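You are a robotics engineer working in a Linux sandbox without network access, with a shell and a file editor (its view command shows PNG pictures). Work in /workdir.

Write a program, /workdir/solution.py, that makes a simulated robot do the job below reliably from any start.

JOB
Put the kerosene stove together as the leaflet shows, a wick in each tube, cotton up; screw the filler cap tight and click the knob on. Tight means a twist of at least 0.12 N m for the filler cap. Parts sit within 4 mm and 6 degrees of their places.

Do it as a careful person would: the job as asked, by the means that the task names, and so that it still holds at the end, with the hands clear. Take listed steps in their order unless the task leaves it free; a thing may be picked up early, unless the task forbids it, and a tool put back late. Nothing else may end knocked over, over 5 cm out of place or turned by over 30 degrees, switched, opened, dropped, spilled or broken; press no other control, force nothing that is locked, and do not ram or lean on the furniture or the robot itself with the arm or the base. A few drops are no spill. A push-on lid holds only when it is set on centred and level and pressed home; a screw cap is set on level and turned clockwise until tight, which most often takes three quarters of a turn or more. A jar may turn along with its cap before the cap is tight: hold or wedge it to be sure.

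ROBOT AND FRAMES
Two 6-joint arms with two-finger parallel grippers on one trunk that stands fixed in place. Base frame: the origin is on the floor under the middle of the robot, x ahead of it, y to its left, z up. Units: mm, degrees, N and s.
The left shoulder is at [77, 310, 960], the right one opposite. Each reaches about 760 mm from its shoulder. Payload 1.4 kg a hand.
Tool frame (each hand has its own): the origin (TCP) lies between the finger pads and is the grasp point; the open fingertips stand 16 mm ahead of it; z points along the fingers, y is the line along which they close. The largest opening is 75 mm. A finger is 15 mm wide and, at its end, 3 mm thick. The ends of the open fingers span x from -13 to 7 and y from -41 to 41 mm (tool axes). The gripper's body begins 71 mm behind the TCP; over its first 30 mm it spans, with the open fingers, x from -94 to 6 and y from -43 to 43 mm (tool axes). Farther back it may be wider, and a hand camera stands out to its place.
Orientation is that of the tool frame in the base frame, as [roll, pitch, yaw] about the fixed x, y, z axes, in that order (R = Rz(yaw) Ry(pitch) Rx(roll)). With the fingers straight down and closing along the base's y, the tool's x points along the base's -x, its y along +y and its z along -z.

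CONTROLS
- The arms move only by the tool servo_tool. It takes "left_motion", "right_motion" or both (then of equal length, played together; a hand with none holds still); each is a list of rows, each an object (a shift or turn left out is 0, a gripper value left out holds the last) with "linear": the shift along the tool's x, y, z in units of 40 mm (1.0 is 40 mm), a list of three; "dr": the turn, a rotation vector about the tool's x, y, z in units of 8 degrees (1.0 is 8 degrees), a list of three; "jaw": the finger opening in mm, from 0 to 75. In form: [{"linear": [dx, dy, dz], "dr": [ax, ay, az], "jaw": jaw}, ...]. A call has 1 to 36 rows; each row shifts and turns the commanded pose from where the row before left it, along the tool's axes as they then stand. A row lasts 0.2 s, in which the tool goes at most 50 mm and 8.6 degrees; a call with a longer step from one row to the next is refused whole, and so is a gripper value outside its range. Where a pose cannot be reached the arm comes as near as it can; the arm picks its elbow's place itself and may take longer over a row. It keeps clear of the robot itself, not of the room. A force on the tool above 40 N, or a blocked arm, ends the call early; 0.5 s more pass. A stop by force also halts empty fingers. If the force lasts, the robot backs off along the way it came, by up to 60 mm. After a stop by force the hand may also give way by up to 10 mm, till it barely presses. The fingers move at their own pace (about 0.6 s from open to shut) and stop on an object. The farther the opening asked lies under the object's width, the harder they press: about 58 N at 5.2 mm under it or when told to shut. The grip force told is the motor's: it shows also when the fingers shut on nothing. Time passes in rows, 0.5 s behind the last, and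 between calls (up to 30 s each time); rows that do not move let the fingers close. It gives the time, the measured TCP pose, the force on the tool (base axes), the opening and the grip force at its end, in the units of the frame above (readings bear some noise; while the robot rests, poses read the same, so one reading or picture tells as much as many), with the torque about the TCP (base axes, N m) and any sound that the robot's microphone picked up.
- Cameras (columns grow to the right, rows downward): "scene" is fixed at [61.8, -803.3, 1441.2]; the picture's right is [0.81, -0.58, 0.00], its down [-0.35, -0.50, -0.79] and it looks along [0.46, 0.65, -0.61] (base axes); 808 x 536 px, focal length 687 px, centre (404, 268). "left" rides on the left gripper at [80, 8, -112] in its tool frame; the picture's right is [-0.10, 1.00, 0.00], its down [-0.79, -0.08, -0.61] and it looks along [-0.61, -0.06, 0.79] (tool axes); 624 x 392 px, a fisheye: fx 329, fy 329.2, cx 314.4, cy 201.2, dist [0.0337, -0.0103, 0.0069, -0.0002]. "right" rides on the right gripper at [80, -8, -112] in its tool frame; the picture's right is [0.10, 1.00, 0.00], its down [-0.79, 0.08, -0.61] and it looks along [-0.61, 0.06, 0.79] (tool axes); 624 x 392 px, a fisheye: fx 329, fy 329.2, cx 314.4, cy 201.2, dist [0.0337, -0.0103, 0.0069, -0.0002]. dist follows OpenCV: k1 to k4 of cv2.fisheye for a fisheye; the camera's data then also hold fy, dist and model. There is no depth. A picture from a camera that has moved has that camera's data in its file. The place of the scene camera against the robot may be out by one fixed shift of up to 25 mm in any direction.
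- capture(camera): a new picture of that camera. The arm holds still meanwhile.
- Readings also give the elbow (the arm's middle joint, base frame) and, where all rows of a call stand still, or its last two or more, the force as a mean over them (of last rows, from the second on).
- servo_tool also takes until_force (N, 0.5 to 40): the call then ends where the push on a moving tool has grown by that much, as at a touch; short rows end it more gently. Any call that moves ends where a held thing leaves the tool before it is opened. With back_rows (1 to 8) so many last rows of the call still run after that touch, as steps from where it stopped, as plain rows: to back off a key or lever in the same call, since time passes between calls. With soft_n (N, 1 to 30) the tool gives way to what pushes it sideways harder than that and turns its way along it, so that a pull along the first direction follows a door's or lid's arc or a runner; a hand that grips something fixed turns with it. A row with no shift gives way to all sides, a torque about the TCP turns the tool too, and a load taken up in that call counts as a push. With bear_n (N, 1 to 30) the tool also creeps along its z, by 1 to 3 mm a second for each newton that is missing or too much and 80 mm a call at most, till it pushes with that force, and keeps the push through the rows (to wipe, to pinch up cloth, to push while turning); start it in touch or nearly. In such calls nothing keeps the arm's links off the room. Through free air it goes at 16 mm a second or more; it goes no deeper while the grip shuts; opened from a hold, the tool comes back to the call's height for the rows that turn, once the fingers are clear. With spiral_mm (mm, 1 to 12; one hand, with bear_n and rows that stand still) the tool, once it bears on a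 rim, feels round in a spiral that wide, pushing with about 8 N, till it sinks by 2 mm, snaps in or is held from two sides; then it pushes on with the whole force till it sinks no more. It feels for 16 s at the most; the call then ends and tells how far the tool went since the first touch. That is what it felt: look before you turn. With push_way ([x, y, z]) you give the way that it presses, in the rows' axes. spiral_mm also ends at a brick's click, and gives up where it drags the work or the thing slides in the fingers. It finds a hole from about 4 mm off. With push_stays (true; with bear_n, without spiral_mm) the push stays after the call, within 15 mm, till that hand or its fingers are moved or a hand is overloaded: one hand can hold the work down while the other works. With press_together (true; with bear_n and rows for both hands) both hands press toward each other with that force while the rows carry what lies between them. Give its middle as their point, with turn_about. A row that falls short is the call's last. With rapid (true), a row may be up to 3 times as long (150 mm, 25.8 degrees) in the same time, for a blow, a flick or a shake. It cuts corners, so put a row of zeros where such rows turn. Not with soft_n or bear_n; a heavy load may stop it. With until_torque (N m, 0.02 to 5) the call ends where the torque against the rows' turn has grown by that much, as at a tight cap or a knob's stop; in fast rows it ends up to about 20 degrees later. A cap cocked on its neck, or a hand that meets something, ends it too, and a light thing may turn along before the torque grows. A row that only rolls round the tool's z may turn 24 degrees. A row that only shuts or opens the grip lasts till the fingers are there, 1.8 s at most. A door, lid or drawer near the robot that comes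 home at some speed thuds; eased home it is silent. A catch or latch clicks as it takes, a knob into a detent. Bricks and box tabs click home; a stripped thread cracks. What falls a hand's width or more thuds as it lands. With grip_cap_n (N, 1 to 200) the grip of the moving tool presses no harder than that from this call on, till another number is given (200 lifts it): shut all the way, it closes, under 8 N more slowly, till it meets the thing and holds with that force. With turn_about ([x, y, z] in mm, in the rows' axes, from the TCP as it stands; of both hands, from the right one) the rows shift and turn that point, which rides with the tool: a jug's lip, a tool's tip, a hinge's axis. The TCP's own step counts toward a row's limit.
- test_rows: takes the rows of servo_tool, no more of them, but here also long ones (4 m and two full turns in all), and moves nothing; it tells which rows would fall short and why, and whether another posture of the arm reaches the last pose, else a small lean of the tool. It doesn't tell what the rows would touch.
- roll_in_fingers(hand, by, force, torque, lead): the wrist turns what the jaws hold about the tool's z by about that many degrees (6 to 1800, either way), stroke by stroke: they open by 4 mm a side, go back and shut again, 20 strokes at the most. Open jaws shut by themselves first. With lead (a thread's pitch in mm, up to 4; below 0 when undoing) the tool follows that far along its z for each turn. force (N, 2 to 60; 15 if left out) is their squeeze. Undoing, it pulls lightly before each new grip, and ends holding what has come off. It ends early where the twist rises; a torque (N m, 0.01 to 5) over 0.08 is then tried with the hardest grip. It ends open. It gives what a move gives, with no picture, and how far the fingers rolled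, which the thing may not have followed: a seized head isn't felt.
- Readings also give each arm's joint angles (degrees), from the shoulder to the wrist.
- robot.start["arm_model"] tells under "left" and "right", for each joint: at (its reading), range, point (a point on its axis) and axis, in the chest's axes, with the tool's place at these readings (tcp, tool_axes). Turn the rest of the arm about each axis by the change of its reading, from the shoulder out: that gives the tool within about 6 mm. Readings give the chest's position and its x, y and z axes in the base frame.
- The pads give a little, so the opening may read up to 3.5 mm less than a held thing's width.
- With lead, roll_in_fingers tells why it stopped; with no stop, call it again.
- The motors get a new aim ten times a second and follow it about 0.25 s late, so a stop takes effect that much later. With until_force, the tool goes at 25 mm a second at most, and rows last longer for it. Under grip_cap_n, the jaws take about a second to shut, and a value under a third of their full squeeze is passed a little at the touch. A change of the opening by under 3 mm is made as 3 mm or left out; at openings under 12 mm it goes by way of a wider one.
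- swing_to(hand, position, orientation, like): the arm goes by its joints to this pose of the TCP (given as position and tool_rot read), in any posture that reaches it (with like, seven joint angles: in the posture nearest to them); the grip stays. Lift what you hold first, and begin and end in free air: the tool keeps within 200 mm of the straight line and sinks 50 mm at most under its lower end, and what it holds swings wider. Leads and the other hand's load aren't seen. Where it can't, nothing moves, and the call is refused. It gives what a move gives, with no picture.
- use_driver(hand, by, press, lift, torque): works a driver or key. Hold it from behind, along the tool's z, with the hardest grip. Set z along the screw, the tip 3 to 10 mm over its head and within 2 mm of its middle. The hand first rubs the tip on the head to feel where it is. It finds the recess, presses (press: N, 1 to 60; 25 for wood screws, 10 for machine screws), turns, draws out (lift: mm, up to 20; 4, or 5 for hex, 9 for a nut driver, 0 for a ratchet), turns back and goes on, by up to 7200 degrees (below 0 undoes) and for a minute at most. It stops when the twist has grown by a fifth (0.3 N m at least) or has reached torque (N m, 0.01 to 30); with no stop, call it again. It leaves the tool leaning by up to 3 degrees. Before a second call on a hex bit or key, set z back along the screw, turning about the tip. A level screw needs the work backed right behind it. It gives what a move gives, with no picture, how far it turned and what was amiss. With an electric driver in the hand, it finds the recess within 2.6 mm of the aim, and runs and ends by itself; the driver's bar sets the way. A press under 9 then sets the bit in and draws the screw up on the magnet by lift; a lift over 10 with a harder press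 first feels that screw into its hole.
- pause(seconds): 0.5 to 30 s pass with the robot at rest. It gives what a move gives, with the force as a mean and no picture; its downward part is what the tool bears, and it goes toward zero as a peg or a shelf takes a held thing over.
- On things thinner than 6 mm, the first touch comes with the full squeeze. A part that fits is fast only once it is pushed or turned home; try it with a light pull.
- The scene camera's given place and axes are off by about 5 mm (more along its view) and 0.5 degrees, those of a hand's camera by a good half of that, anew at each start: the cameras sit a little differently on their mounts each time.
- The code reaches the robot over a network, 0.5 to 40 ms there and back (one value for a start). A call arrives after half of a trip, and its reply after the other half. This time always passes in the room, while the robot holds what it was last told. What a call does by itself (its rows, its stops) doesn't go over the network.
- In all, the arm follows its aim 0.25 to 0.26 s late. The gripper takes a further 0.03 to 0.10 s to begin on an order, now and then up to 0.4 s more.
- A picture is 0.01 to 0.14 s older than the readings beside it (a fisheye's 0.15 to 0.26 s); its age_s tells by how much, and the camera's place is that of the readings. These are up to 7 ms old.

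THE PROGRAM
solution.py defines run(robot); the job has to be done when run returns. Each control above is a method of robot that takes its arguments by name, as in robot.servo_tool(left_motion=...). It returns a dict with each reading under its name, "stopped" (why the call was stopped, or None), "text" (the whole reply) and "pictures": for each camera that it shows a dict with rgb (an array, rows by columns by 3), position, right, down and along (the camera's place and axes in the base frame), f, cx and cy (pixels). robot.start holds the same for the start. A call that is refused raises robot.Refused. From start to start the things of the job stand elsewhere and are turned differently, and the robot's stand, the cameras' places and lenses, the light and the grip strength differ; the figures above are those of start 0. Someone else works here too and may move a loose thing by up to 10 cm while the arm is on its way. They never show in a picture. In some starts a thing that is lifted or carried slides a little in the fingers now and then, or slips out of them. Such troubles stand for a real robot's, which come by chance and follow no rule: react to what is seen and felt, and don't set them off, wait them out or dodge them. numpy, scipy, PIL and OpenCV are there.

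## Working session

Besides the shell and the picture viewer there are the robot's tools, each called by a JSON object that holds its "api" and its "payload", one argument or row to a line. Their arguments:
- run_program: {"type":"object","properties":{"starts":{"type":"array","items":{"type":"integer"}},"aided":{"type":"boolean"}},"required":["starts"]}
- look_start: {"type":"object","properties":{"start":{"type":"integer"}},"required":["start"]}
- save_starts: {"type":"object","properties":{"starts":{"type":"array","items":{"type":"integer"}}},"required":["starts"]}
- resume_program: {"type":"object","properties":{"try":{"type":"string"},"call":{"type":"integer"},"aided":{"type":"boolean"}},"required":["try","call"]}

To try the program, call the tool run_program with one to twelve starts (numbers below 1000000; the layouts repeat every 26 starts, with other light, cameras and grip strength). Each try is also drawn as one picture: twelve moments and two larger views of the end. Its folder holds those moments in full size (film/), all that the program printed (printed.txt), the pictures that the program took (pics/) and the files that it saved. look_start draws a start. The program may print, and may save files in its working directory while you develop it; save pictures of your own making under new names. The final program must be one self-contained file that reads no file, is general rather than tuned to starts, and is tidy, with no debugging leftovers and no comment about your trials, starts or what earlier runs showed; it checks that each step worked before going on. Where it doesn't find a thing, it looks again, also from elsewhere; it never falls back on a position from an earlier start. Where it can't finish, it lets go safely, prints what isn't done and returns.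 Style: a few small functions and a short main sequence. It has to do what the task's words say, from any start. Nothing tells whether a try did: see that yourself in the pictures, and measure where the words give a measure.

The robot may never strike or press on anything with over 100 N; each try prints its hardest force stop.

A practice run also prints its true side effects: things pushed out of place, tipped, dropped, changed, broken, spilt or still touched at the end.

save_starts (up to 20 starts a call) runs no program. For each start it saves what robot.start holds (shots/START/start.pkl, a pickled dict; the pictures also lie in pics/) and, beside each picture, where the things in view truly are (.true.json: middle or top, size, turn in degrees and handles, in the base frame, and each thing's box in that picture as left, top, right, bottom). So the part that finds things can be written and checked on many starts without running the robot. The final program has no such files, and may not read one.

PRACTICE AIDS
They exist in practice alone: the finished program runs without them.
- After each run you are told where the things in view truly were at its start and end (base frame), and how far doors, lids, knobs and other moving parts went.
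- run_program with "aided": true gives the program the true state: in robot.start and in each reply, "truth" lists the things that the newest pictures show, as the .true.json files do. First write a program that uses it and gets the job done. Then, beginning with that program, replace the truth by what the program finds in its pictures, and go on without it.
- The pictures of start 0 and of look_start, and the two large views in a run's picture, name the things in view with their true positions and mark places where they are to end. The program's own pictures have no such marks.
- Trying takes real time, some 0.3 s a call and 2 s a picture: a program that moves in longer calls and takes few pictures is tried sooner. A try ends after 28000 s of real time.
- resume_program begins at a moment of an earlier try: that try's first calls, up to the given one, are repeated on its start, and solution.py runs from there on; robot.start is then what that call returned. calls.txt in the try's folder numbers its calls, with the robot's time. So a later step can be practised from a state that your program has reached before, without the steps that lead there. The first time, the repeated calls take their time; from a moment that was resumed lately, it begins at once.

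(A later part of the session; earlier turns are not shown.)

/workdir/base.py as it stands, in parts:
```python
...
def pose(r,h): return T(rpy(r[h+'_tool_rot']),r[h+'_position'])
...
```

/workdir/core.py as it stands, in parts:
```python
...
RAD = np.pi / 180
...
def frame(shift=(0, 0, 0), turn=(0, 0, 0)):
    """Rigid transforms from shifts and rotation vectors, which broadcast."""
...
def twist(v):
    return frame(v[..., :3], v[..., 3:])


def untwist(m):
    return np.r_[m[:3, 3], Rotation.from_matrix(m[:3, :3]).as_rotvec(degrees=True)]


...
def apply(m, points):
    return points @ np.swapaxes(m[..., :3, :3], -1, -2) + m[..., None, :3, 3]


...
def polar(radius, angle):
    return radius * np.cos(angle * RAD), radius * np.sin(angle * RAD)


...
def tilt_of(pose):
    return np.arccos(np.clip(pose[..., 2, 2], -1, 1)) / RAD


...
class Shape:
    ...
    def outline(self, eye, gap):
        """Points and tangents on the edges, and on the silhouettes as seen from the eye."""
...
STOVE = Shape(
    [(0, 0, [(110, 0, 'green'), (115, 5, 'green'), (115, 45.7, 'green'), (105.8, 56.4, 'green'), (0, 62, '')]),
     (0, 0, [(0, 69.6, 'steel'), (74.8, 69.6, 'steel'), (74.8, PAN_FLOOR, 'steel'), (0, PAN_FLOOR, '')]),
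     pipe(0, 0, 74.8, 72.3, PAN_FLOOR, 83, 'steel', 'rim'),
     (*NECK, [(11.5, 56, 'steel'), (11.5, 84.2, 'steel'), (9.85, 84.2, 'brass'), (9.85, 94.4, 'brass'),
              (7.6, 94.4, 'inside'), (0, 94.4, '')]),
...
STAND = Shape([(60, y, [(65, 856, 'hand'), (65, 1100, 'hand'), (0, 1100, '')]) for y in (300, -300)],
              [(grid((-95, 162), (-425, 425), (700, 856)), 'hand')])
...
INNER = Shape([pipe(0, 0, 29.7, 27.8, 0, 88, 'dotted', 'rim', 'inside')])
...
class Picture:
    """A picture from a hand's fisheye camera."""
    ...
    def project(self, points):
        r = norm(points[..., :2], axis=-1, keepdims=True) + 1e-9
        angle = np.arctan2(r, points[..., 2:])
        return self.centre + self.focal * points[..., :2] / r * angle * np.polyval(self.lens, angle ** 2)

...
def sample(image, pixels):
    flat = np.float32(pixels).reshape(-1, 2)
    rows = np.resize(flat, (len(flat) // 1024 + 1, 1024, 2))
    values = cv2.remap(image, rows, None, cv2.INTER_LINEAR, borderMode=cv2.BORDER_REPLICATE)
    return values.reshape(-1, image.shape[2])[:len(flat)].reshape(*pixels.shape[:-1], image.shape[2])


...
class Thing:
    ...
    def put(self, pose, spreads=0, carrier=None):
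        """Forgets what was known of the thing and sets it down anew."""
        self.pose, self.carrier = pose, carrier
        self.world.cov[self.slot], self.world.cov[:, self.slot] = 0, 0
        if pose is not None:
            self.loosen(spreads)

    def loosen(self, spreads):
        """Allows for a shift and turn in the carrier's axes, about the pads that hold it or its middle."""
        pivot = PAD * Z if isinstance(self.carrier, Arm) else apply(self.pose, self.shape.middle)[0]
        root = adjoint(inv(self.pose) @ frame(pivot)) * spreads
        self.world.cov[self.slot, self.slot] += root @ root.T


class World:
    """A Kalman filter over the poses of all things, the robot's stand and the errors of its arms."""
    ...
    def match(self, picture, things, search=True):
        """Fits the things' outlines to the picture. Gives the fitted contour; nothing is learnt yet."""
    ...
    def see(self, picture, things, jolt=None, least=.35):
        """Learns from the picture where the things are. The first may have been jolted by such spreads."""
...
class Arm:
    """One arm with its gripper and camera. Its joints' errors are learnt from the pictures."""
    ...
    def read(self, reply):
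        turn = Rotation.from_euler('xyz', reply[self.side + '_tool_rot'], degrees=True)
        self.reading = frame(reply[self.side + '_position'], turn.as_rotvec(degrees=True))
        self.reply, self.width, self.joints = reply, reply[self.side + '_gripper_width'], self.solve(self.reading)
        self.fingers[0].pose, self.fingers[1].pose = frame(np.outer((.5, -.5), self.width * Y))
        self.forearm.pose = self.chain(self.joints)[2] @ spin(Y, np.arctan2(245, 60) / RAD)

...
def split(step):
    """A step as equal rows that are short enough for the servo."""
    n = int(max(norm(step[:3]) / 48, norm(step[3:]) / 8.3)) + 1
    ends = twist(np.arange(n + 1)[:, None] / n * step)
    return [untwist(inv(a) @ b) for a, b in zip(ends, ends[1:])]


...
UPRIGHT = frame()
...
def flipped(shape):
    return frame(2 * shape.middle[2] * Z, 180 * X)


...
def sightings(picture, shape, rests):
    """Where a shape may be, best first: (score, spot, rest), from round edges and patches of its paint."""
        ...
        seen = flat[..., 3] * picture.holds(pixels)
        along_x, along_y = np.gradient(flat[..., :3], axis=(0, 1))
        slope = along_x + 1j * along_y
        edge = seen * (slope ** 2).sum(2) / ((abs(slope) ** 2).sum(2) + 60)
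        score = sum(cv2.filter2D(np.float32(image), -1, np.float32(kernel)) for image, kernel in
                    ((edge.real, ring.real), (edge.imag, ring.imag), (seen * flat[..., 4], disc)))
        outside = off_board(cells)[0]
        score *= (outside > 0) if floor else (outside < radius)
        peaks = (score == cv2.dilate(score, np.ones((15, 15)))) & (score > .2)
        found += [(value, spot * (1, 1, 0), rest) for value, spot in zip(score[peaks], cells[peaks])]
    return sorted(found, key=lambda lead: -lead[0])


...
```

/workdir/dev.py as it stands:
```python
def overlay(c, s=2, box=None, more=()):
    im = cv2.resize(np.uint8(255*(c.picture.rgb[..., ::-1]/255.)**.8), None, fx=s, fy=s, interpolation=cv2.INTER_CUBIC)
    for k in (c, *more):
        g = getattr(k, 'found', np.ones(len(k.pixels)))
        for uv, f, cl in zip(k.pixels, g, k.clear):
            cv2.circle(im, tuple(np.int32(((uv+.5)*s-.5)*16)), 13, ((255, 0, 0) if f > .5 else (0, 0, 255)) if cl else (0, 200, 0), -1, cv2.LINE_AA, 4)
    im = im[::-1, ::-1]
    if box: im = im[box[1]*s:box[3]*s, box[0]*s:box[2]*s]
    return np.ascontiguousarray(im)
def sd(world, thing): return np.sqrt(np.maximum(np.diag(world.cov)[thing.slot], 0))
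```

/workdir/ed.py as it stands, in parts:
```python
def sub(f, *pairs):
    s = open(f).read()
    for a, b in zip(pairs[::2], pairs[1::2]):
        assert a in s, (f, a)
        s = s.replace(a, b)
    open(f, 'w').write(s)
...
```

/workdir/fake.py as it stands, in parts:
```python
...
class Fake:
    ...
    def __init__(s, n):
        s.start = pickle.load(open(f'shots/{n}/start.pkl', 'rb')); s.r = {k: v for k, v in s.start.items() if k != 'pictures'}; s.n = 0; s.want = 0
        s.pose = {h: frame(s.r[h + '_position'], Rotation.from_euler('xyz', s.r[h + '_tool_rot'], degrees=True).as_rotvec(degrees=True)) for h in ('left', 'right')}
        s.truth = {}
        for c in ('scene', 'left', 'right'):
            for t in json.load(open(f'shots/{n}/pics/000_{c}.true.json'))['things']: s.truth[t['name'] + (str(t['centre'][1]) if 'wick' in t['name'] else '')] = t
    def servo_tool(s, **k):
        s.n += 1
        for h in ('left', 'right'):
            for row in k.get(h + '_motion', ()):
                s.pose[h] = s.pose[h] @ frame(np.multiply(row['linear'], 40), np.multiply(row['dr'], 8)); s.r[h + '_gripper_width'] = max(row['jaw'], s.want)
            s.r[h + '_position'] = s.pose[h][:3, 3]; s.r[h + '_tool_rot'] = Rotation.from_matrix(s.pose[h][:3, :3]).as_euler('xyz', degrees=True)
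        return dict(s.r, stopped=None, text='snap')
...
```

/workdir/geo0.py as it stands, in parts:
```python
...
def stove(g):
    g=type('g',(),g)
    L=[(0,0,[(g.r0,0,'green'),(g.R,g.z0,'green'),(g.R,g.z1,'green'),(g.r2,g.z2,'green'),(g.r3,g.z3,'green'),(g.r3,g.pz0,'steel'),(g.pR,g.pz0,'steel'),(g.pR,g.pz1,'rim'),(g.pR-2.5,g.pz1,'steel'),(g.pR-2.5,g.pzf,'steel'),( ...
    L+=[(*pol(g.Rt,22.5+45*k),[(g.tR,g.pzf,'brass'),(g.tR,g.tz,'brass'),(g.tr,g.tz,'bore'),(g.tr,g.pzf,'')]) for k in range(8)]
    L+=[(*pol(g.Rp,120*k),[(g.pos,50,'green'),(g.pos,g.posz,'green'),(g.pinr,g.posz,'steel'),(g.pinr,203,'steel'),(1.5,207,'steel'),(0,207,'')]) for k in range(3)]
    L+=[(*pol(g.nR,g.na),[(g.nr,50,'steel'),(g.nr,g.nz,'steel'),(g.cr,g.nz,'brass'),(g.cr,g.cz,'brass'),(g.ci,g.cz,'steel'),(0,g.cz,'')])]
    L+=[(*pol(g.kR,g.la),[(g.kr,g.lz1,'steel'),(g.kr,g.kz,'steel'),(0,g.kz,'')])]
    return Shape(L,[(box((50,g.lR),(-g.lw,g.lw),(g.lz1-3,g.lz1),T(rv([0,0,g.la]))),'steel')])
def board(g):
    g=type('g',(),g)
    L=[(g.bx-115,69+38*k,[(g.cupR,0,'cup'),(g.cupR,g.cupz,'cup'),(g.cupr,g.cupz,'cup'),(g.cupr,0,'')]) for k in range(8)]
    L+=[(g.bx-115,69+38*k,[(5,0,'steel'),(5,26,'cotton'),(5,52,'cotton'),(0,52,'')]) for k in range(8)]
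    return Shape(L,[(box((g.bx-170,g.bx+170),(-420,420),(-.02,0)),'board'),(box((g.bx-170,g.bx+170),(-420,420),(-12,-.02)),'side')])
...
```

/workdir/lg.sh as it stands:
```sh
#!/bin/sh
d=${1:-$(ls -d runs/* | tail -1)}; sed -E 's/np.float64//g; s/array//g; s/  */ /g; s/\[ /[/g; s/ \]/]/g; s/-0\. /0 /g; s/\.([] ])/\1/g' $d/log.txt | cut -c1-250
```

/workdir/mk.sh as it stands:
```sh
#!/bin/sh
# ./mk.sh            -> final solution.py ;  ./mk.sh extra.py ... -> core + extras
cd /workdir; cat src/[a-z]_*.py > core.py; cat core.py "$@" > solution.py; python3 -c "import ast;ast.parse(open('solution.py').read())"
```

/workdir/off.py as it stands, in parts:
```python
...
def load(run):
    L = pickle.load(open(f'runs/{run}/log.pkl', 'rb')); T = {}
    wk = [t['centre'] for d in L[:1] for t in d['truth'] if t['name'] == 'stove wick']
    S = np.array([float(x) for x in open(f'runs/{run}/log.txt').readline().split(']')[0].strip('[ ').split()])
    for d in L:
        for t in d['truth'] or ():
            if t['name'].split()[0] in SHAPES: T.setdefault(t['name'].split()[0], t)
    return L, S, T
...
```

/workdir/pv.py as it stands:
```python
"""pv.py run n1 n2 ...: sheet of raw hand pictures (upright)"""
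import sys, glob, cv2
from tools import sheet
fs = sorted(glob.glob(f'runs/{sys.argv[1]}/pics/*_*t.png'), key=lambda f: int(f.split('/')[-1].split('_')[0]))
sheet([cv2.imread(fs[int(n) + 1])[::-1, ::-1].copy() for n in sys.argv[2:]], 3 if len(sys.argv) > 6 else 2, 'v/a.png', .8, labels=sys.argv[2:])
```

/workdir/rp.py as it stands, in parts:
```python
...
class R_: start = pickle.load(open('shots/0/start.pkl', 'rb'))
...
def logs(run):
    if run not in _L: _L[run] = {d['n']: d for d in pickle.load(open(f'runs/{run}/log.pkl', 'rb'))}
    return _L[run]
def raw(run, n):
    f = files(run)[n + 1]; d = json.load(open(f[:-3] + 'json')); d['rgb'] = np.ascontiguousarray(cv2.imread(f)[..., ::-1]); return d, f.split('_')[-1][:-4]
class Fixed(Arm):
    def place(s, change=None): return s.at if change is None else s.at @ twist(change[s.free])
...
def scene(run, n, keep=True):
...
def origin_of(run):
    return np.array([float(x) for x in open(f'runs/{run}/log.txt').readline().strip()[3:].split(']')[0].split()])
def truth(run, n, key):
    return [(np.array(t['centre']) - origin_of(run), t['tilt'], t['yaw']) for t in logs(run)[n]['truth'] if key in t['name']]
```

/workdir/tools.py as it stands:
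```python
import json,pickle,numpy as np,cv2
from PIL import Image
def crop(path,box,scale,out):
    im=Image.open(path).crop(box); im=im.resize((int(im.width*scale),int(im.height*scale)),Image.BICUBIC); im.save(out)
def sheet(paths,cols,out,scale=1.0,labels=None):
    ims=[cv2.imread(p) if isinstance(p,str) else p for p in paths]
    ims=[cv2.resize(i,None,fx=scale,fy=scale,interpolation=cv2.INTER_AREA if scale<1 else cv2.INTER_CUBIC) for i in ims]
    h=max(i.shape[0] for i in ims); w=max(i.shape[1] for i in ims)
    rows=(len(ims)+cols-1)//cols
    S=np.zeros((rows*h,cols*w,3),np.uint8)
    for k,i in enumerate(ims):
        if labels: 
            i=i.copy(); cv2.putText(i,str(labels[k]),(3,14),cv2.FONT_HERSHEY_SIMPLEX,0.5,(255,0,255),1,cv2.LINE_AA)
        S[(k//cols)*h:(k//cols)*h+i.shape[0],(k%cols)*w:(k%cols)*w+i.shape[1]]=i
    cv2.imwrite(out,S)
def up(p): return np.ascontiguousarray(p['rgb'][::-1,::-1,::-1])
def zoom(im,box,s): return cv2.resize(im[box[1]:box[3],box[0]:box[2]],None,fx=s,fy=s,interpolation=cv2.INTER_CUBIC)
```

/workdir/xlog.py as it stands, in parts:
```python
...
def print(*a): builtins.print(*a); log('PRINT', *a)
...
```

```bash
cd /workdir && for s in 48 39 27; do ./lg.sh runs/026_start$s | grep -E "inner" | grep -v identify | cut -c1-130 | head -14; done
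```

```text
> plan c510 inner sleeve
> pick c510 inner sleeve right
 p176 c513 r inner sleeve 0.37 0.37 d [-0.2 -3.2 -0.4 0 0 0] at [11.1 -493.4 18] true[-3.1 0.4 -1] t90/90
 p177 c518 r inner sleeve 0.32 0.32 d [0 0 0 0 0 0] at [11.1 -493.4 18] true[-3.1 0.4 -1] t90/90
 p178 c520 r inner sleeve 0.35 0.35 d [0 0 0 0 0 0] at [11.1 -493.3 18] true[-3.1 0.3 -1] t90/90
 p179 c525 r inner sleeve 0.39 0.43 d [1 1.8 -0.1 1.2 -0.7 0] at [9.4 -494.1 60.5] true[0.6 0.1 -0.5] t90/90
> insert c525 inner sleeve right
 p180 c529 l inner sleeve 0.88 0.85 d [-1.3 -0.1 -0.1 -0.1 0.8 -0] at [2.8 -0.5 192.6] true[-1.2 0 -0.6] t180/0
 p181 c530 r inner sleeve 0.90 0.83 d [0.3 -0.2 -0.3 -0.1 -0.2 -0] at [2.4 -0.1 192.6] true[-0.9 -0.4 -0.6] t180/0
 p182 c536 l inner sleeve 0.89 0.87 d [-0.1 0 0 0 0.1 -0] at [1.8 1.3 177.9] true[-0.8 0.3 -0.9] t180/0
 p183 c537 r inner sleeve 0.90 0.71 d [0.3 0 -0.3 0 -0.2 0] at [1.7 1.5 177.6] true[-0.8 0 -0.6] t180/0
 p184 c542 l inner sleeve 0.71 0.69 d [-0.3 0 0 0 0.3 -0] at [-1.1 -1.2 175.8] true[-0.6 -0.2 -0.8] t179/0
 p185 c543 r inner sleeve 0.87 0.78 d [0.4 0 -0.5 0 -0.3 0] at [-1 -1.2 175.1] true[-1 -0.2 -0.1] t179/0
 p186 c549 l inner sleeve 0.76 0.74 d [0.4 0 0 0 -0.2 0] at [0.7 1 153.1] true[-1.1 -1.5 -2.1] t180/0
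> plan c635 inner sleeve
> pick c635 inner sleeve right
 p223 c638 r inner sleeve 0.58 0.58 d [-0.5 1.1 0.1 0 0 0] at [39.5 -406.9 44.1] true[-1.5 -0.1 -0.1] t0/0
 p224 c640 r inner sleeve 0.51 0.52 d [-0.4 0.1 0.1 0 0 0] at [39.2 -406.7 44.2] true[-1.2 -0.3 -0.2] t0/0
 p225 c643 r inner sleeve 0.55 0.56 d [0 -1 0.1 0 0 -0] at [39.2 -407.4 44.2] true[-1.2 0.4 -0.2] t0/0
 p226 c646 r inner sleeve 0.52 0.45 d [0.3 -0.2 0.3 -0.2 -0.2 -0] at [41.3 -407.5 87.5] true[-1.3 0.5 -0.5] t0/1
> insert c646 inner sleeve right
 p227 c650 l inner sleeve 0.90 0.89 d [-0.5 0 0.2 0 0.1 0] at [1.6 0.6 194.6] true[0.8 -0.6 -0.6] t0/1
 p228 c651 r inner sleeve 0.79 0.80 d [0 0.1 -0.2 0.1 0.2 0] at [2.2 0.2 194.1] true[0 -0.1 -0.1] t0/0
 p229 c656 l inner sleeve 0.87 0.87 d [0.6 0 -0.1 0 -0.3 -0] at [0.8 -0.2 175.1] true[-0.9 0.7 -1.1] t0/1
 p230 c657 r inner sleeve 0.82 0.83 d [-0.5 0.1 -0.5 0.1 0.4 0] at [0.4 -0.4 174.6] true[-0.5 0.7 -0.6] t0/0
 p231 c662 l inner sleeve 0.82 0.80 d [0.3 0 0 0 -0.3 -0] at [1.2 -0.5 151.3] true[0 -0.1 -1.3] t0/0
 p232 c663 r inner sleeve 0.80 0.79 d [-0.3 0 -0.5 0 0.2 0] at [1 -0.7 150.6] true[0 0 -0.6] t0/0
 p233 c665 l inner sleeve 0.74 0.73 d [0.1 0 0 0 0 -0] at [1.1 0.8 119.4] true[0.2 -0.5 -0.4] t0/0
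> plan c505 inner sleeve
> pick c505 inner sleeve right
 p180 c508 r inner sleeve 0.57 0.57 d [1.6 -0.3 0.2 0 0 0] at [-14.1 -408.6 44.4] true[-0.9 1.6 -0.4] t0/0
 p181 c513 r inner sleeve 0.58 0.58 d [0.2 -0.6 0 0 0 -0] at [-13.7 -407.9 44.4] true[-1.3 0.9 -0.4] t0/0
 p182 c515 r inner sleeve 0.57 0.58 d [0.1 -0.1 0 0 0 -0] at [-13.6 -407.8 44.4] true[-1.4 0.8 -0.4] t0/0
 p183 c518 r inner sleeve 0.53 0.46 d [0.3 0.3 0.5 0.1 -0.1 -0] at [-10.8 -408.6 85] true[-1.2 0.6 -1] t0/0
> insert c518 inner sleeve right
 p184 c522 l inner sleeve 0.85 0.87 d [-0.2 0 0.2 0 -0.1 0] at [0.2 0.2 195] true[0 -0.8 -1] t1/1
 p185 c523 r inner sleeve 0.80 0.82 d [0 -0.1 -0.2 0 0.3 0] at [0.9 -0.3 194.7] true[-0.5 -0.5 -0.7] t1/0
 p186 c529 l inner sleeve 0.79 0.78 d [0.4 0 0 0 -0.3 0] at [0 -0.1 174.6] true[-0.3 -0.6 -1.6] t0/0
 p187 c530 r inner sleeve 0.82 0.83 d [-0.3 0 -0.4 0 0.3 0] at [0 -0.5 174.1] true[-0.4 -0.5 -1.1] t0/0
 p188 c534 l inner sleeve 0.78 0.80 d [0.4 0 0.1 0 -0.4 0] at [1 -0.9 153.4] true[-0.2 -1 -1.4] t0/1
 p189 c535 r inner sleeve 0.80 0.81 d [-0.4 0 -0.5 0 0.4 0] at [1.1 -1.2 152.5] true[-0.3 -0.8 -0.5] t0/0
 p190 c537 l inner sleeve 0.69 0.70 d [-0.1 0 0.1 0 0.1 -0] at [1.6 0 120.3] true[-0.6 -1 -1.3] t0/0
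```

```bash
cd /workdir && cat > t32.py <<'E'
from rp import *
out=[];lab=[]
for run,n in (('026_start39',228),('026_start39',227),('026_start27',185),('026_start27',184),('026_start48',181),('026_start48',180),('026_start51',169),('026_start51',228)):
    p,w,P=scene(run,n); part=P['inner']; part.loosen((1,1,1,1,1,1)); w.see(p,[part]); T=part.place()
    if (tilt_of(T)>90): T=T@flipped(INNER)
    eye=apply(inv(T),p.camera.place()[:3,3])[0]; a0=np.arctan2(eye[1],eye[0])/RAD
    a,z=np.meshgrid(a0+np.arange(-70,70,.5),np.arange(92,-4,-.25)); pts=np.dstack([*polar(29.5,a),z])
    im=sample(p.rgb,p.project(apply(inv(p.camera.place())@T,pts.reshape(-1,3))).reshape(*a.shape,2))
    im=np.uint8(np.clip(im[...,::-1]*140/im.mean(),0,255)).copy()
    for zz in (0,88): cv2.line(im,(0,int((92-zz)*4)),(20,int((92-zz)*4)),(0,0,255),1)
    out.append(im); lab.append(f'{run[-2:]}/{n} t{truth(run,n,"inner")[0][1]}')
sheet(out,4,'v/a.png',labels=lab)
E
OMP_NUM_THREADS=1 python3 t32.py
```

```text
(no output)
```

View /workdir/v/a.png

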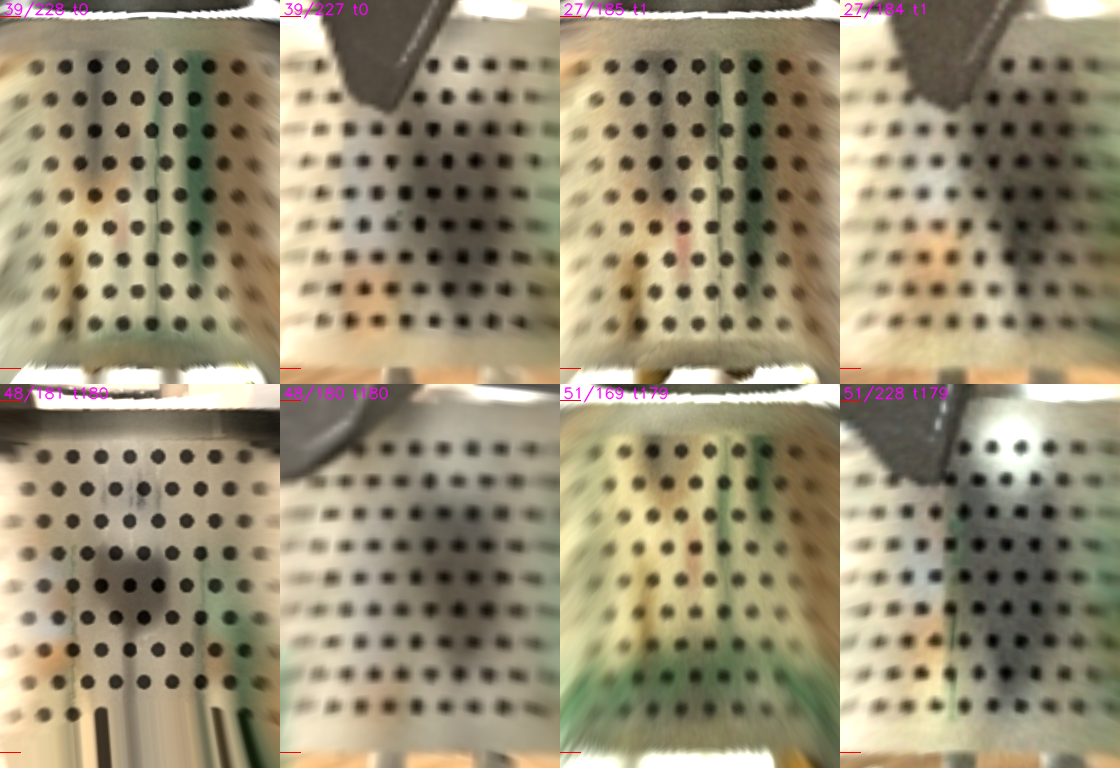

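```bash
cd /workdir && cat > t33.py <<'E'
from rp import *
for run,n,sign in (('026_start51',160,1),('026_start48',178,-1)):
    T=logs(run)[n]['things']['inner sleeve']; print(run, 'true top direction', sign*T[:3,2], truth(run,n,'inner'))
for s in range(26):
    th=json.load(open(f'shots/{s}/pics/000_scene.true.json'))['things']; wk=[t['centre'] for t in th if t['name']=='stove wick']
    S=np.array([wk[0][0]+160,min(x[1] for x in wk)-69,752.])
    for t in th:
        if t['name'].split()[0] in('inner','filler','heat','outer','flame','pan') and t.get('tilt',0)>3: print(s,S,t['name'],np.array(t['centre'])-S,t['tilt'],t['yaw'])
E
OMP_NUM_THREADS=1 python3 t33.py; for s in 38 50; do echo == $s; ./lg.sh runs/026_start$s | grep -v identify | head -42 | cut -c1-200; done
```

```text
026_start51 true top direction [ 0.02 -1.    0.  ] [(array([  -2., -481.,   17.]), 90, 1.0)]
026_start48 true top direction [ 0.12 -0.99  0.  ] [(array([   8., -493.,   17.]), 90, -173.0)]
3 [535. -30. 752.] heat shield [ 137. -227.   55.] 10 -150.0
9 [ 535. -130.  752.] inner burner sleeve [  22. -486.   18.] 90 -175.0
12 [435.  20. 752.] filler cap [-230.   94.    3.] 31 96.0
13 [485. -30. 752.] filler cap [-226.   23.    3.] 34 31.0
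16 [485. -30. 752.] heat shield [ 136. -250.   55.] 10 -143.0
16 [485. -30. 752.] filler cap [-228.  148.    3.] 30 -155.0
22 [585. -80. 752.] inner burner sleeve [   8. -493.   17.] 90 -173.0
24 [485. -80. 752.] inner burner sleeve [  29. -485.   17.] 90 6.0
24 [485. -80. 752.] filler cap [-227.   87.    3.] 33 114.0
25 [ 435. -130.  752.] inner burner sleeve [  -1. -481.   17.] 90 1.0
== 38
S [435 20 752] 8
> find_stove c0
 p1 c2 l finger 0.73 d [0 0 0 0 0 0] at [-134.8 259.7 361.1] 
 p2 c4 r finger 0.63 d [0 0 0 0 0 0] at [-168.9 -166.8 360.2] 
< find_stove 21.6s [435.2 19.4 748.6]
> find c7
 p9 c17 right stove 0.46 0.46 [0.5 0.7 -1.6 -0.7 0.1 -0.1] [-0.1 -0.4 0 0 0 -0]
< find 267.2s ok
> plan c35 filler cap
< plan 1.1s left pick(yaw -7 lean -0) place(yaw -140 lean -30) pad [1.5 0 14.6] w 29.0+16 final True [-89.8 28.2 90]
> pick c35 filler cap left
 p18 c38 l filler cap 0.00 0.00 d [0 0 0 0 0 -0] at [-231 93.4 3.5] true[1 0.6 -0.5] t31/30
PRINT the filler cap is not where it was; trying again
> retreat c38
> find c43
< find 12.8s ok
> plan c47 filler cap
< plan 1.7s left pick(yaw -5 lean -2) place(yaw -140 lean -30) pad [1.5 0 14.6] w 29.0+16 final True [-89.5 28.3 90]
> pick c47 filler cap left
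 p21 c50 l filler cap 0.00 0.00 d [0 0 0 0 0 0] at [-230.8 93.8 2.4] true[0.8 0.2 0.6] t31/29
PRINT the filler cap is not where it was; trying again
> retreat c50
> find c55
< find 54.3s ok
> plan c69 filler cap
< plan 0.7s left pick(yaw -4 lean -1) place(yaw -140 lean -30) pad [1.5 0 14.6] w 29.0+16 final True [-89.3 28.5 90]
> pick c69 filler cap left
 p28 c72 l filler cap 0.00 0.00 d [0 0 0 0 0 0] at [-230.7 93.8 2.4] true[0.7 0.2 0.6] t31/29
PRINT the filler cap is not where it was; trying again
> retreat c72
> find c77
< find 11.6s ok
> plan c81 filler cap
< plan 0.6s left pick(yaw -4 lean -1) place(yaw -140 lean -30) pad [1.5 0 14.6] w 29.0+16 final True [-89.6 28.3 90]
> pick c81 filler cap left
 p31 c84 l filler cap 0.00 0.00 d [0 0 0 0 0 0] at [-230.8 93.5 2.5] true[0.8 0.5 0.5] t31/29
PRINT the filler cap is not where it was; trying again
> retreat c84
> find c89
< find 11.4s ok
> plan c93 filler cap
< plan 2.1s left pick(yaw -31 lean -9) place(yaw -140 lean -30) pad [1.5 0 14.6] w 29.0+16 final True [-89.6 28.3 90]
== 50
S [485 -80 752] 8
> find_stove c0
 p1 c2 l finger 0.66 d [0 0 0 0 0 0] at [-135.6 260.8 359] 
 p2 c4 r finger 0.64 d [0 0 0 0 0 0] at [-168.1 -166.8 359] 
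< find_stove 12.2s [484.5 -70.1 752]
> find c7
< find 273.4s ok
> plan c35 filler cap
< plan 2.2s right pick(yaw 3 lean 0) place(yaw 140 lean -30) pad [1.5 0 14.6] w 29.0+16 final True [-89.2 28.9 90]
> pick c35 filler cap right
 p17 c37 r filler cap 0.70 0.69 d [1.8 1.2 0.5 2.4 -2.6 1.7] at [-226.7 87.7 4.4] true[-0.3 -0.7 -1.4] t33/33
 p18 c39 r filler cap 0.57 0.18 d [-0.1 -0.2 0.4 -0.5 0.1 -0.4] at [-226.9 87.5 4.7] true[-0.1 -0.5 -1.7] t33/33
 p19 c41 r filler cap 0.54 0.17 d [-0.1 -0.2 0.6 -0.5 0.2 -0.3] at [-227.2 87.3 5.2] true[0.2 -0.3 -2.2] t33/33
 p20 c44 r filler cap 0.62 0.66 d [0.4 0.1 0.2 0 0 -0] at [-227.8 86.5 43] true[0.8 -0.5 -1] t32/32
< pick 18.6s width 28.6 force 56.4
> insert c44 filler cap right
 NOTE call 46 None ['left hand out of reach, approached as far as the arm can: row 28 (row 28: the arm would meet the other arm; short by 4.0 mm and 1.0 degrees)']
PRINT the left arm was stopped: out of reach; trying again
> retreat c46
> set_down c50 filler cap right
 p21 c53 r filler cap 0.62 0.17 d [0 0 0.2 0 0 -0] at [-227.9 87.3 44.8] true[0.9 -0.3 -1.8] t33/33
 p22 c55 r filler cap 0.61 0.62 d [0 0 0.2 0 -0.1 0] at [-227.4 87.7 12.2] true[0.4 0.3 -2.2] t33/32
> plan c60 filler cap
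< plan 0.6s right pick(yaw -4 lean 2) place(yaw 140 lean -30) pad [0 0 12] w 29.0+16 final True [-89.3 29.8 90]
> pick c60 filler cap right
 p23 c62 r filler cap 0.68 0.69 d [0.7 -0.5 -0.4 3.1 -2.3 1.8] at [-226.8 86.3 4.9] true[-0.2 -0.3 -1.9] t35/36
 p24 c67 r filler cap 0.53 0.58 d [-0.1 -0.1 -0.3 0.3 -0.4 0.1] at [-226.6 86.1 4.5] true[-0.4 -0.1 -1.5] t35/36
 NOTE call 68 None ["right hand out of reach, approached as far as the arm can: row 2 (row 2: the arm would meet the robot's body; short by 6.0 mm and 0.0 degrees)"]
PRINT the right arm was stopped: out of reach; trying again
> retreat c68
> plan c73 filler cap
< plan 0.6s right pick(yaw 24 lean 5) place(yaw 140 lean -30) pad [1.5 0 14.6] w 29.0+16 final True [-89.1 30 90]
> pick c73 filler cap right
 p25 c75 r filler cap 0.67 0.65 d [0.4 0.3 0.1 0.6 -0.1 0.4] at [-226.5 86.5 4.8] true[-0.5 -0.5 -1.8] t35/36
 p26 c78 r filler cap 0.58 0.60 d [-0.1 -0.1 -0.2 -0.3 0 -0.2] at [-226.4 86.4 4.5] true[-0.6 -0.4 -1.5] t35/36
 p27 c80 r filler cap 0.57 0.53 d [-0.1 -0.2 0.3 -0.6 0.4 -0.5] at [-226.6 86.2 4.7] true[-0.4 -0.2 -1.7] t35/36
 p28 c83 r filler cap 0.73 0.71 d [0 -0.1 0.2 0.1 -0.1 0] at [-227.5 85 42.6] true[-0.5 0 -0.6] t36/36
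< pick 22.0s width 28.9 force 56.2
> insert c83 filler cap right
 NOTE call 85 None ['left hand out of reach, approached as far as the arm can: row 25 (row 25: the arm would meet the other arm; short by 5.0 mm and 1.0 degrees)']
PRINT the left arm was stopped: out of reach; trying again
> retreat c85
```

```bash
cd /workdir && cat > t34.py <<'E'
from rp import *
out=[]
for run,n in (('026_start38',18),('026_start38',19),('026_start38',20),('026_start50',17)):
    p,w,P=scene(run,n); S=origin_of(run); im=np.ascontiguousarray(p.rgb[...,::-1]).astype(np.uint8)
    pts=STAND.outline(apply(frame(S),p.camera.place()[:3,3])[0],5)[0]-S; c=apply(inv(p.camera.place()),pts); uv=p.project(c[c[:,2]>0])
    for u in uv: cv2.circle(im,tuple(np.int32(u)),1,(255,255,0),-1)
    out.append(im[::-1,::-1].copy()); print(p.camera.place()[:3,3]+S)
sheet(out,2,'v/a.png')
E
OMP_NUM_THREADS=1 python3 t34.py; OMP_NUM_THREADS=1 python3 t27.py | tail -3
```

```text
[123.47 138.25 913.02]
[ 252.25  -95.08 1060.5 ]
[ 158.43  -38.13 1010.44]
[177.85  -9.84 915.98]
Counter({('body', "the arm would meet the robot's body"): 227, ('arm', 'the arm would meet the other arm'): 198, ('arm', None): 68, ('body', None): 33, ('arm', "the arm would meet the robot's body"): 14})
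body 228 [-52.6 -22.2  -6.1   0.6   2.4   4.3   5.4   9.3]
other 192 [-29.5 -22.4 -15.5  -9.   -3.    1.6   5.2  12.2]
```

View /workdir/v/a.png

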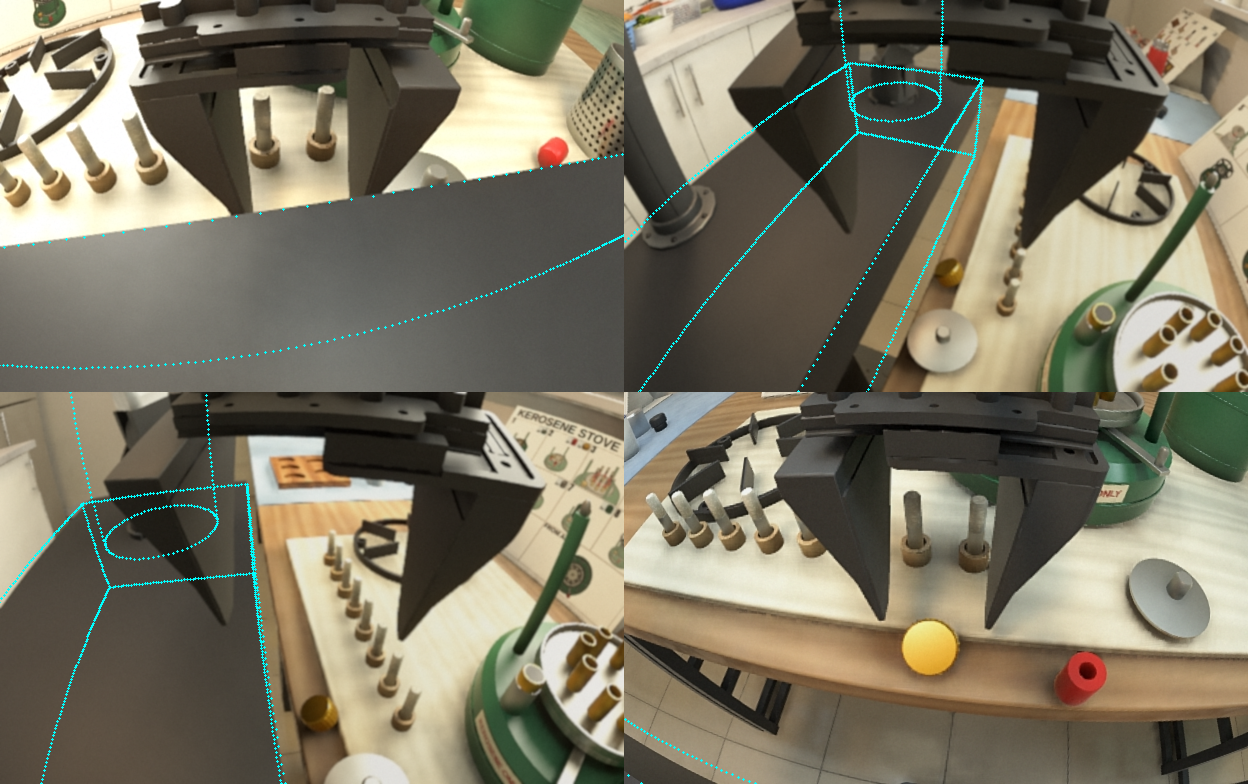

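```bash
cd /workdir && cat fake.py | head -60; cat > t35.py <<'E'
from rp import *
run=sys.argv[1]; out=[]
w=World(); w.stand.put(frame((-450,0,-752))); w.arms=[Arm(R_,w,s) for s in ('left','right')]; A=dict(zip(('left','right'),w.arms))
def pic(n):
    d,side=raw(run,n); a=A[side]
    cam=frame(d['position']); cam[:3,:3]=np.c_[d['right'],d['down'],d['along']]
    T=twist(untwist(cam@inv(a.mount)))
    a.read({a.side+'_position':T[:3,3],a.side+'_tool_rot':Rotation.from_matrix(T[:3,:3]).as_euler('xyz',degrees=True),a.side+'_gripper_width':75}); return a,Picture(d,a.camera)
for a in w.arms: a.mount=a.camera.pose.copy()
for n in (1,2): a,p=pic(n); print(w.see(p,a.fingers))
for n in (3,4):
    a,p=pic(n); stand=w.stand.pose; L=sightings(p,STOVE,[UPRIGHT]); print([(round(s,2),spot) for s,spot,_ in L[:4]])
    w.stove.put(UPRIGHT,(1,1,0,0,0,.5))
    for _,spot,_ in L[:2]*2:
        w.stand.put(frame(-spot)@stand,(15,15,5,.2,.2,2)); c=w.match(p,[w.stove,w.board]); print(c.quality,w.stand.place(c.change)[:3,3]); out.append(overlay(c,1))
    w.stand.put(stand); w.stove.put(None)
sheet(out[::2],2,'v/a.png')
E
OMP_NUM_THREADS=1 python3 t35.py 026_start35
```

```text
"""ideal offline robot without vision: checks planning on all layouts.  python3 fake.py 0 1 2 ..."""
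import sys, pickle, json, time, os
import core
from core import *
np.set_printoptions(precision=1, suppress=True, linewidth=200)
class Fake:
    Refused = RuntimeError
    def __init__(s, n):
        s.start = pickle.load(open(f'shots/{n}/start.pkl', 'rb')); s.r = {k: v for k, v in s.start.items() if k != 'pictures'}; s.n = 0; s.want = 0
        s.pose = {h: frame(s.r[h + '_position'], Rotation.from_euler('xyz', s.r[h + '_tool_rot'], degrees=True).as_rotvec(degrees=True)) for h in ('left', 'right')}
        s.truth = {}
        for c in ('scene', 'left', 'right'):
            for t in json.load(open(f'shots/{n}/pics/000_{c}.true.json'))['things']: s.truth[t['name'] + (str(t['centre'][1]) if 'wick' in t['name'] else '')] = t
    def servo_tool(s, **k):
        s.n += 1
        for h in ('left', 'right'):
            for row in k.get(h + '_motion', ()):
                s.pose[h] = s.pose[h] @ frame(np.multiply(row['linear'], 40), np.multiply(row['dr'], 8)); s.r[h + '_gripper_width'] = max(row['jaw'], s.want)
            s.r[h + '_position'] = s.pose[h][:3, 3]; s.r[h + '_tool_rot'] = Rotation.from_matrix(s.pose[h][:3, :3]).as_euler('xyz', degrees=True)
        return dict(s.r, stopped=None, text='snap')
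core.Arm.glance = core.Arm.look = lambda a: None; core.World.see = lambda *a, **k: 1.; core.patch = lambda *a: (1, 1)
core.Arm.bend = lambda a, j, *r, **k: 0 * j; core.FRICTION = 0
def lean_of(T): return f'({np.arctan2(-T[0,1],T[1,1])/RAD:.0f},{np.arctan2(-T[2,0],-T[2,2])/RAD:.0f})'
_plan = core.plan; _on = core.onlookers
def plan_(world, part):
    t = time.time(); r0 = _plan(world, part); r = (r0[0], part.grip, *r0[1:]); world.arms[0].robot.want = part.width
    if VERB or not part.name.startswith('wick'): print(f' {part.name.split()[0]}:{r[0].side[0]}{lean_of(r[2] @ r[1])}{lean_of(r[3] @ r[1])}' + ('' if r[4] else '*') + 'E' * int(abs(r[1][2, 1]) > .7) + (f'[{time.time() - t:.0f}s]' if time.time() - t > 3 else '') + '~' * (part.play < 10), end='')
    return r0
def on_(*a):
    r = _on(*a)
    if len(r) < 2: print('!blind', end='')
    return r
core.plan = plan_; core.onlookers = on_; VERB = os.environ.get('V')
def setup(n):
    robot = Fake(n); T = robot.truth; wk = [t['centre'] for k, t in T.items() if 'wick' in k]
    sx = wk[0][0] + 160; sy = [y for y in range(-180, 21, 50) if all(abs((c[1] - y - 69) % 38) < 1 and 0 <= c[1] - y - 69 < 270 for c in wk)][0]; S = np.array([sx, sy, 752.])
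    world = World(); world.stand.put(frame(-S)); world.stove.put(frame())
    world.arms = [Arm(robot, world, s) for s in ('left', 'right')]
    cap, knob, wicks, *rest = stove_parts(world)
    for wick, cup in zip(wicks, CUPS): wick.put(frame((*cup, 0)))
    for part in (cap, knob, *rest):
        key = {'sleeve': part.name.split()[0]}.get(part.name.split()[-1], part.name.split()[-1]); t = [t for k, t in T.items() if key in k][0]
        if 5 < t['tilt'] < 45: part.put([p for p in resting(part.shape, (np.array(t['centre']) - S) * (1, 1, 0), frame()) if tilt_of(p) > 3][0])
        else: part.put(frame(np.array(t['centre']) - S, (t['yaw'] + 90 * (key == 'support')) * Z) @ spin(Y, t['tilt']) @ frame(-part.shape.middle))
    if os.environ.get('FLIP'): knob.put(frame(knob.middle()) @ spin(Z, 180) @ frame(-knob.middle()) @ knob.pose)
    for arm in sorted(world.arms, key=lambda arm: -abs(arm.reading[1, 3])): arm.travel(arm.pose_at(PEERING))
    return robot, world, [cap, knob, *wicks, *rest]
if __name__ == '__main__':
    only = os.environ.get('P')
    for n in sys.argv[1:]:
        t0 = time.time(); print(n, end=':'); robot, world, parts = setup(n)
        for part in parts:
            if only and not any(o in part.name for o in only.split(',')):
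                if os.environ.get('STOP') and parts.index(part) > 1: break
                part.put(part.seat, 0, part.base); continue
            try:
                for _ in range(4):
                    if part.carrier is not part.base: core.move(world, part)
                if part is parts[0]: a, ang = plan_strokes(world, part); g = part.grip; print(f' turn:{a.side[0]}{lean_of(part.place() @ g)}{ang}', end=''); robot.r.update(left_wrist_torque=[0, 0, 1], right_wrist_torque=[0, 0, 1]); part.put(frame((*NECK, 84))); core.tighten(world, part)
                if part is parts[1]: world.clicked = True; robot.want = 0; core.press(world, part)
0.6699110299721411
0.6298198035414277
[(np.float32(0.64), array([ 162., -416.,    0.])), (np.float32(0.64), array([ 174., -442.,    0.])), (np.float32(0.61), array([ 120., -426.,    0.])), (np.float32(0.61), array([ 130., -452.,    0.]))]
0.14854711184565475 [-590.88  417.05 -752.69]
0.11854590109980336 [-626.85  442.58 -751.27]
0.1711680165401854 [-585.03  416.56 -752.  ]
0.11941520774776952 [-616.13  433.73 -753.2 ]
[(np.float32(0.81), array([ 244., -414.,    0.])), (np.float32(0.8), array([ 246., -374.,    0.])), (np.float32(0.79), array([ 220., -360.,    0.])), (np.float32(0.77), array([ 234., -374.,    0.]))]
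0.12503547170639653 [-685.01  412.46 -748.73]
0.10389838755634034 [-691.61  365.24 -754.31]
0.12332311120411735 [-691.12  427.74 -754.83]
0.11199944524935376 [-679.91  349.56 -745.63]
```

View /workdir/v/a.png

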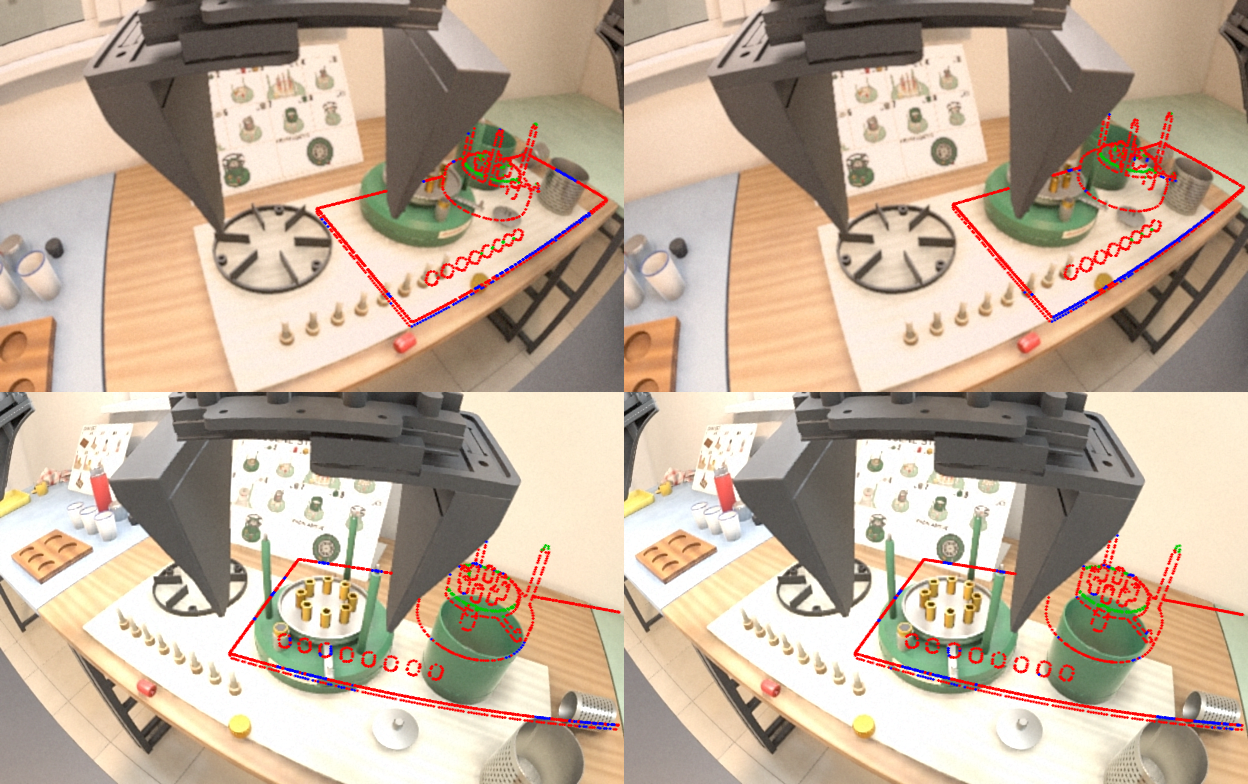

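```bash
cd /workdir && cat ed.py
cat > t36.py <<'E'
from rp import *
for run in sys.argv[1:]:
    run=run.split('/')[-1]; S=origin_of(run)
    w=World(); w.stand.put(frame((-450,0,-752))); w.arms=[Arm(R_,w,s) for s in ('left','right')]; A=dict(zip(('left','right'),w.arms))
    def pic(n):
        d,side=raw(run,n); a=A[side]
        cam=frame(d['position']); cam[:3,:3]=np.c_[d['right'],d['down'],d['along']]
        T=twist(untwist(cam@inv(a.mount)))
        a.read({a.side+'_position':T[:3,3],a.side+'_tool_rot':Rotation.from_matrix(T[:3,:3]).as_euler('xyz',degrees=True),a.side+'_gripper_width':75}); return a,Picture(d,a.camera)
    for a in w.arms: a.mount=a.camera.pose.copy()
    for n in (1,2):
        a,p=pic(n); w.see(p,a.fingers); stand=w.stand.pose; L=sightings(p,STOVE,[UPRIGHT]); e=[norm(spot[:2]+(450,0)-S[:2]) for _,spot,_ in L]; k=int(np.argmin(e))
        w.stove.put(UPRIGHT,(1,1,0,0,0,.5)); Q=[]
        for spot in [L[k][1]]*2+[L[int(k==0)][1]]:
            w.stand.put(frame(-spot)@stand,(15,15,5,.2,.2,2)); c=w.match(p,[w.stove,w.board]); Q.append(f'{c.quality:.2f}/{norm(w.stand.place(c.change)[:2,3]+S[:2]):.0f}')
        print(run[-2:],a.side[0],f'rank {k} err {e[k]:.0f}',*Q,end=' | ')
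        w.stand.put(stand); w.stove.put(None)
    print()
E
python3 - <<'E'
from ed import *
sub('f_find', "peaks = (score == cv2.dilate(score, np.ones((15, 15)))) & (score > .2)", "peaks = (score == cv2.dilate(score, np.ones((max(15, len(u) // 3 | 1),) * 2))) & (score > .2)")
E
./mk.sh; OMP_NUM_THREADS=1 python3 t36.py runs/026_* runs/025_*
```

```text
def sub(f, *pairs):
    s = open(f).read()
    for a, b in zip(pairs[::2], pairs[1::2]):
        assert a in s, (f, a)
        s = s.replace(a, b)
    open(f, 'w').write(s)
def between(f, a, b, new):
    s = open(f).read(); i = s.index(a); j = s.index(b, i) if b else len(s)
    open(f, 'w').write(s[:i] + new + s[j:])
27 l rank 1 err 20 0.61/2 0.61/2 0.61/10 | 27 r rank 0 err 4 0.59/5 0.59/5 0.09/257 | 
29 l rank 0 err 51 0.63/18 0.63/18 0.19/397 | 29 r rank 1 err 8 0.59/5 0.60/5 0.59/5 | 
33 l rank 0 err 46 0.64/17 0.64/17 0.24/358 | 33 r rank 9 err 12 0.57/3 0.58/3 0.57/13 | 
34 l rank 0 err 36 0.60/9 0.60/9 0.16/437 | 34 r rank 4 err 18 0.61/2 0.61/2 0.09/283 | 
35 r rank 3 err 1 0.69/3 0.70/3 0.10/281 | 35 l rank 9 err 21 0.64/8 0.64/8 0.24/277 | 
38 l rank 0 err 16 0.58/7 0.58/7 0.58/5 | 38 r rank 9 err 16 0.59/16 0.59/16 0.16/209 | 
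39 l rank 0 err 12 0.64/4 0.64/3 0.64/12 | 39 r rank 2 err 26 0.70/13 0.70/13 0.70/5 | 
41 l rank 1 err 91 0.60/28 0.61/28 0.25/198 | 41 r rank 10 err 9 0.64/1 0.64/1 0.10/243 | 
42 l rank 0 err 14 0.69/4 0.70/4 0.24/478 | 42 r rank 7 err 72 0.66/16 0.66/16 0.65/24 | 
48 l rank 30 err 12 0.77/5 0.77/4 0.22/484 | 48 r rank 1 err 22 0.75/8 0.75/7 0.75/19 | 
50 l rank 32 err 49 0.66/15 0.66/15 0.66/25 | 50 r rank 0 err 16 0.70/8 0.70/8 0.08/317 | 
51 r rank 4 err 28 0.64/4 0.64/4 0.08/333 | 51 l rank 4 err 21 0.68/7 0.67/7 0.68/5 | 
t0 l rank 2 err 20 0.70/4 0.70/4 0.70/19 | t0 r rank 3 err 1 0.71/2 0.70/2 0.70/9 | 
t5 l rank 0 err 6 0.66/8 0.66/8 0.14/617 | t5 r rank 1 err 11 0.70/4 0.70/4 0.12/337 | Traceback (most recent call last):
  File "<stdin>", line 2, in <module>
  File "/workdir/ed.py", line 2, in sub
    s = open(f).read()
        ~~~~^^^
FileNotFoundError: [Errno 2] No such file or directory: 'f_find'
```

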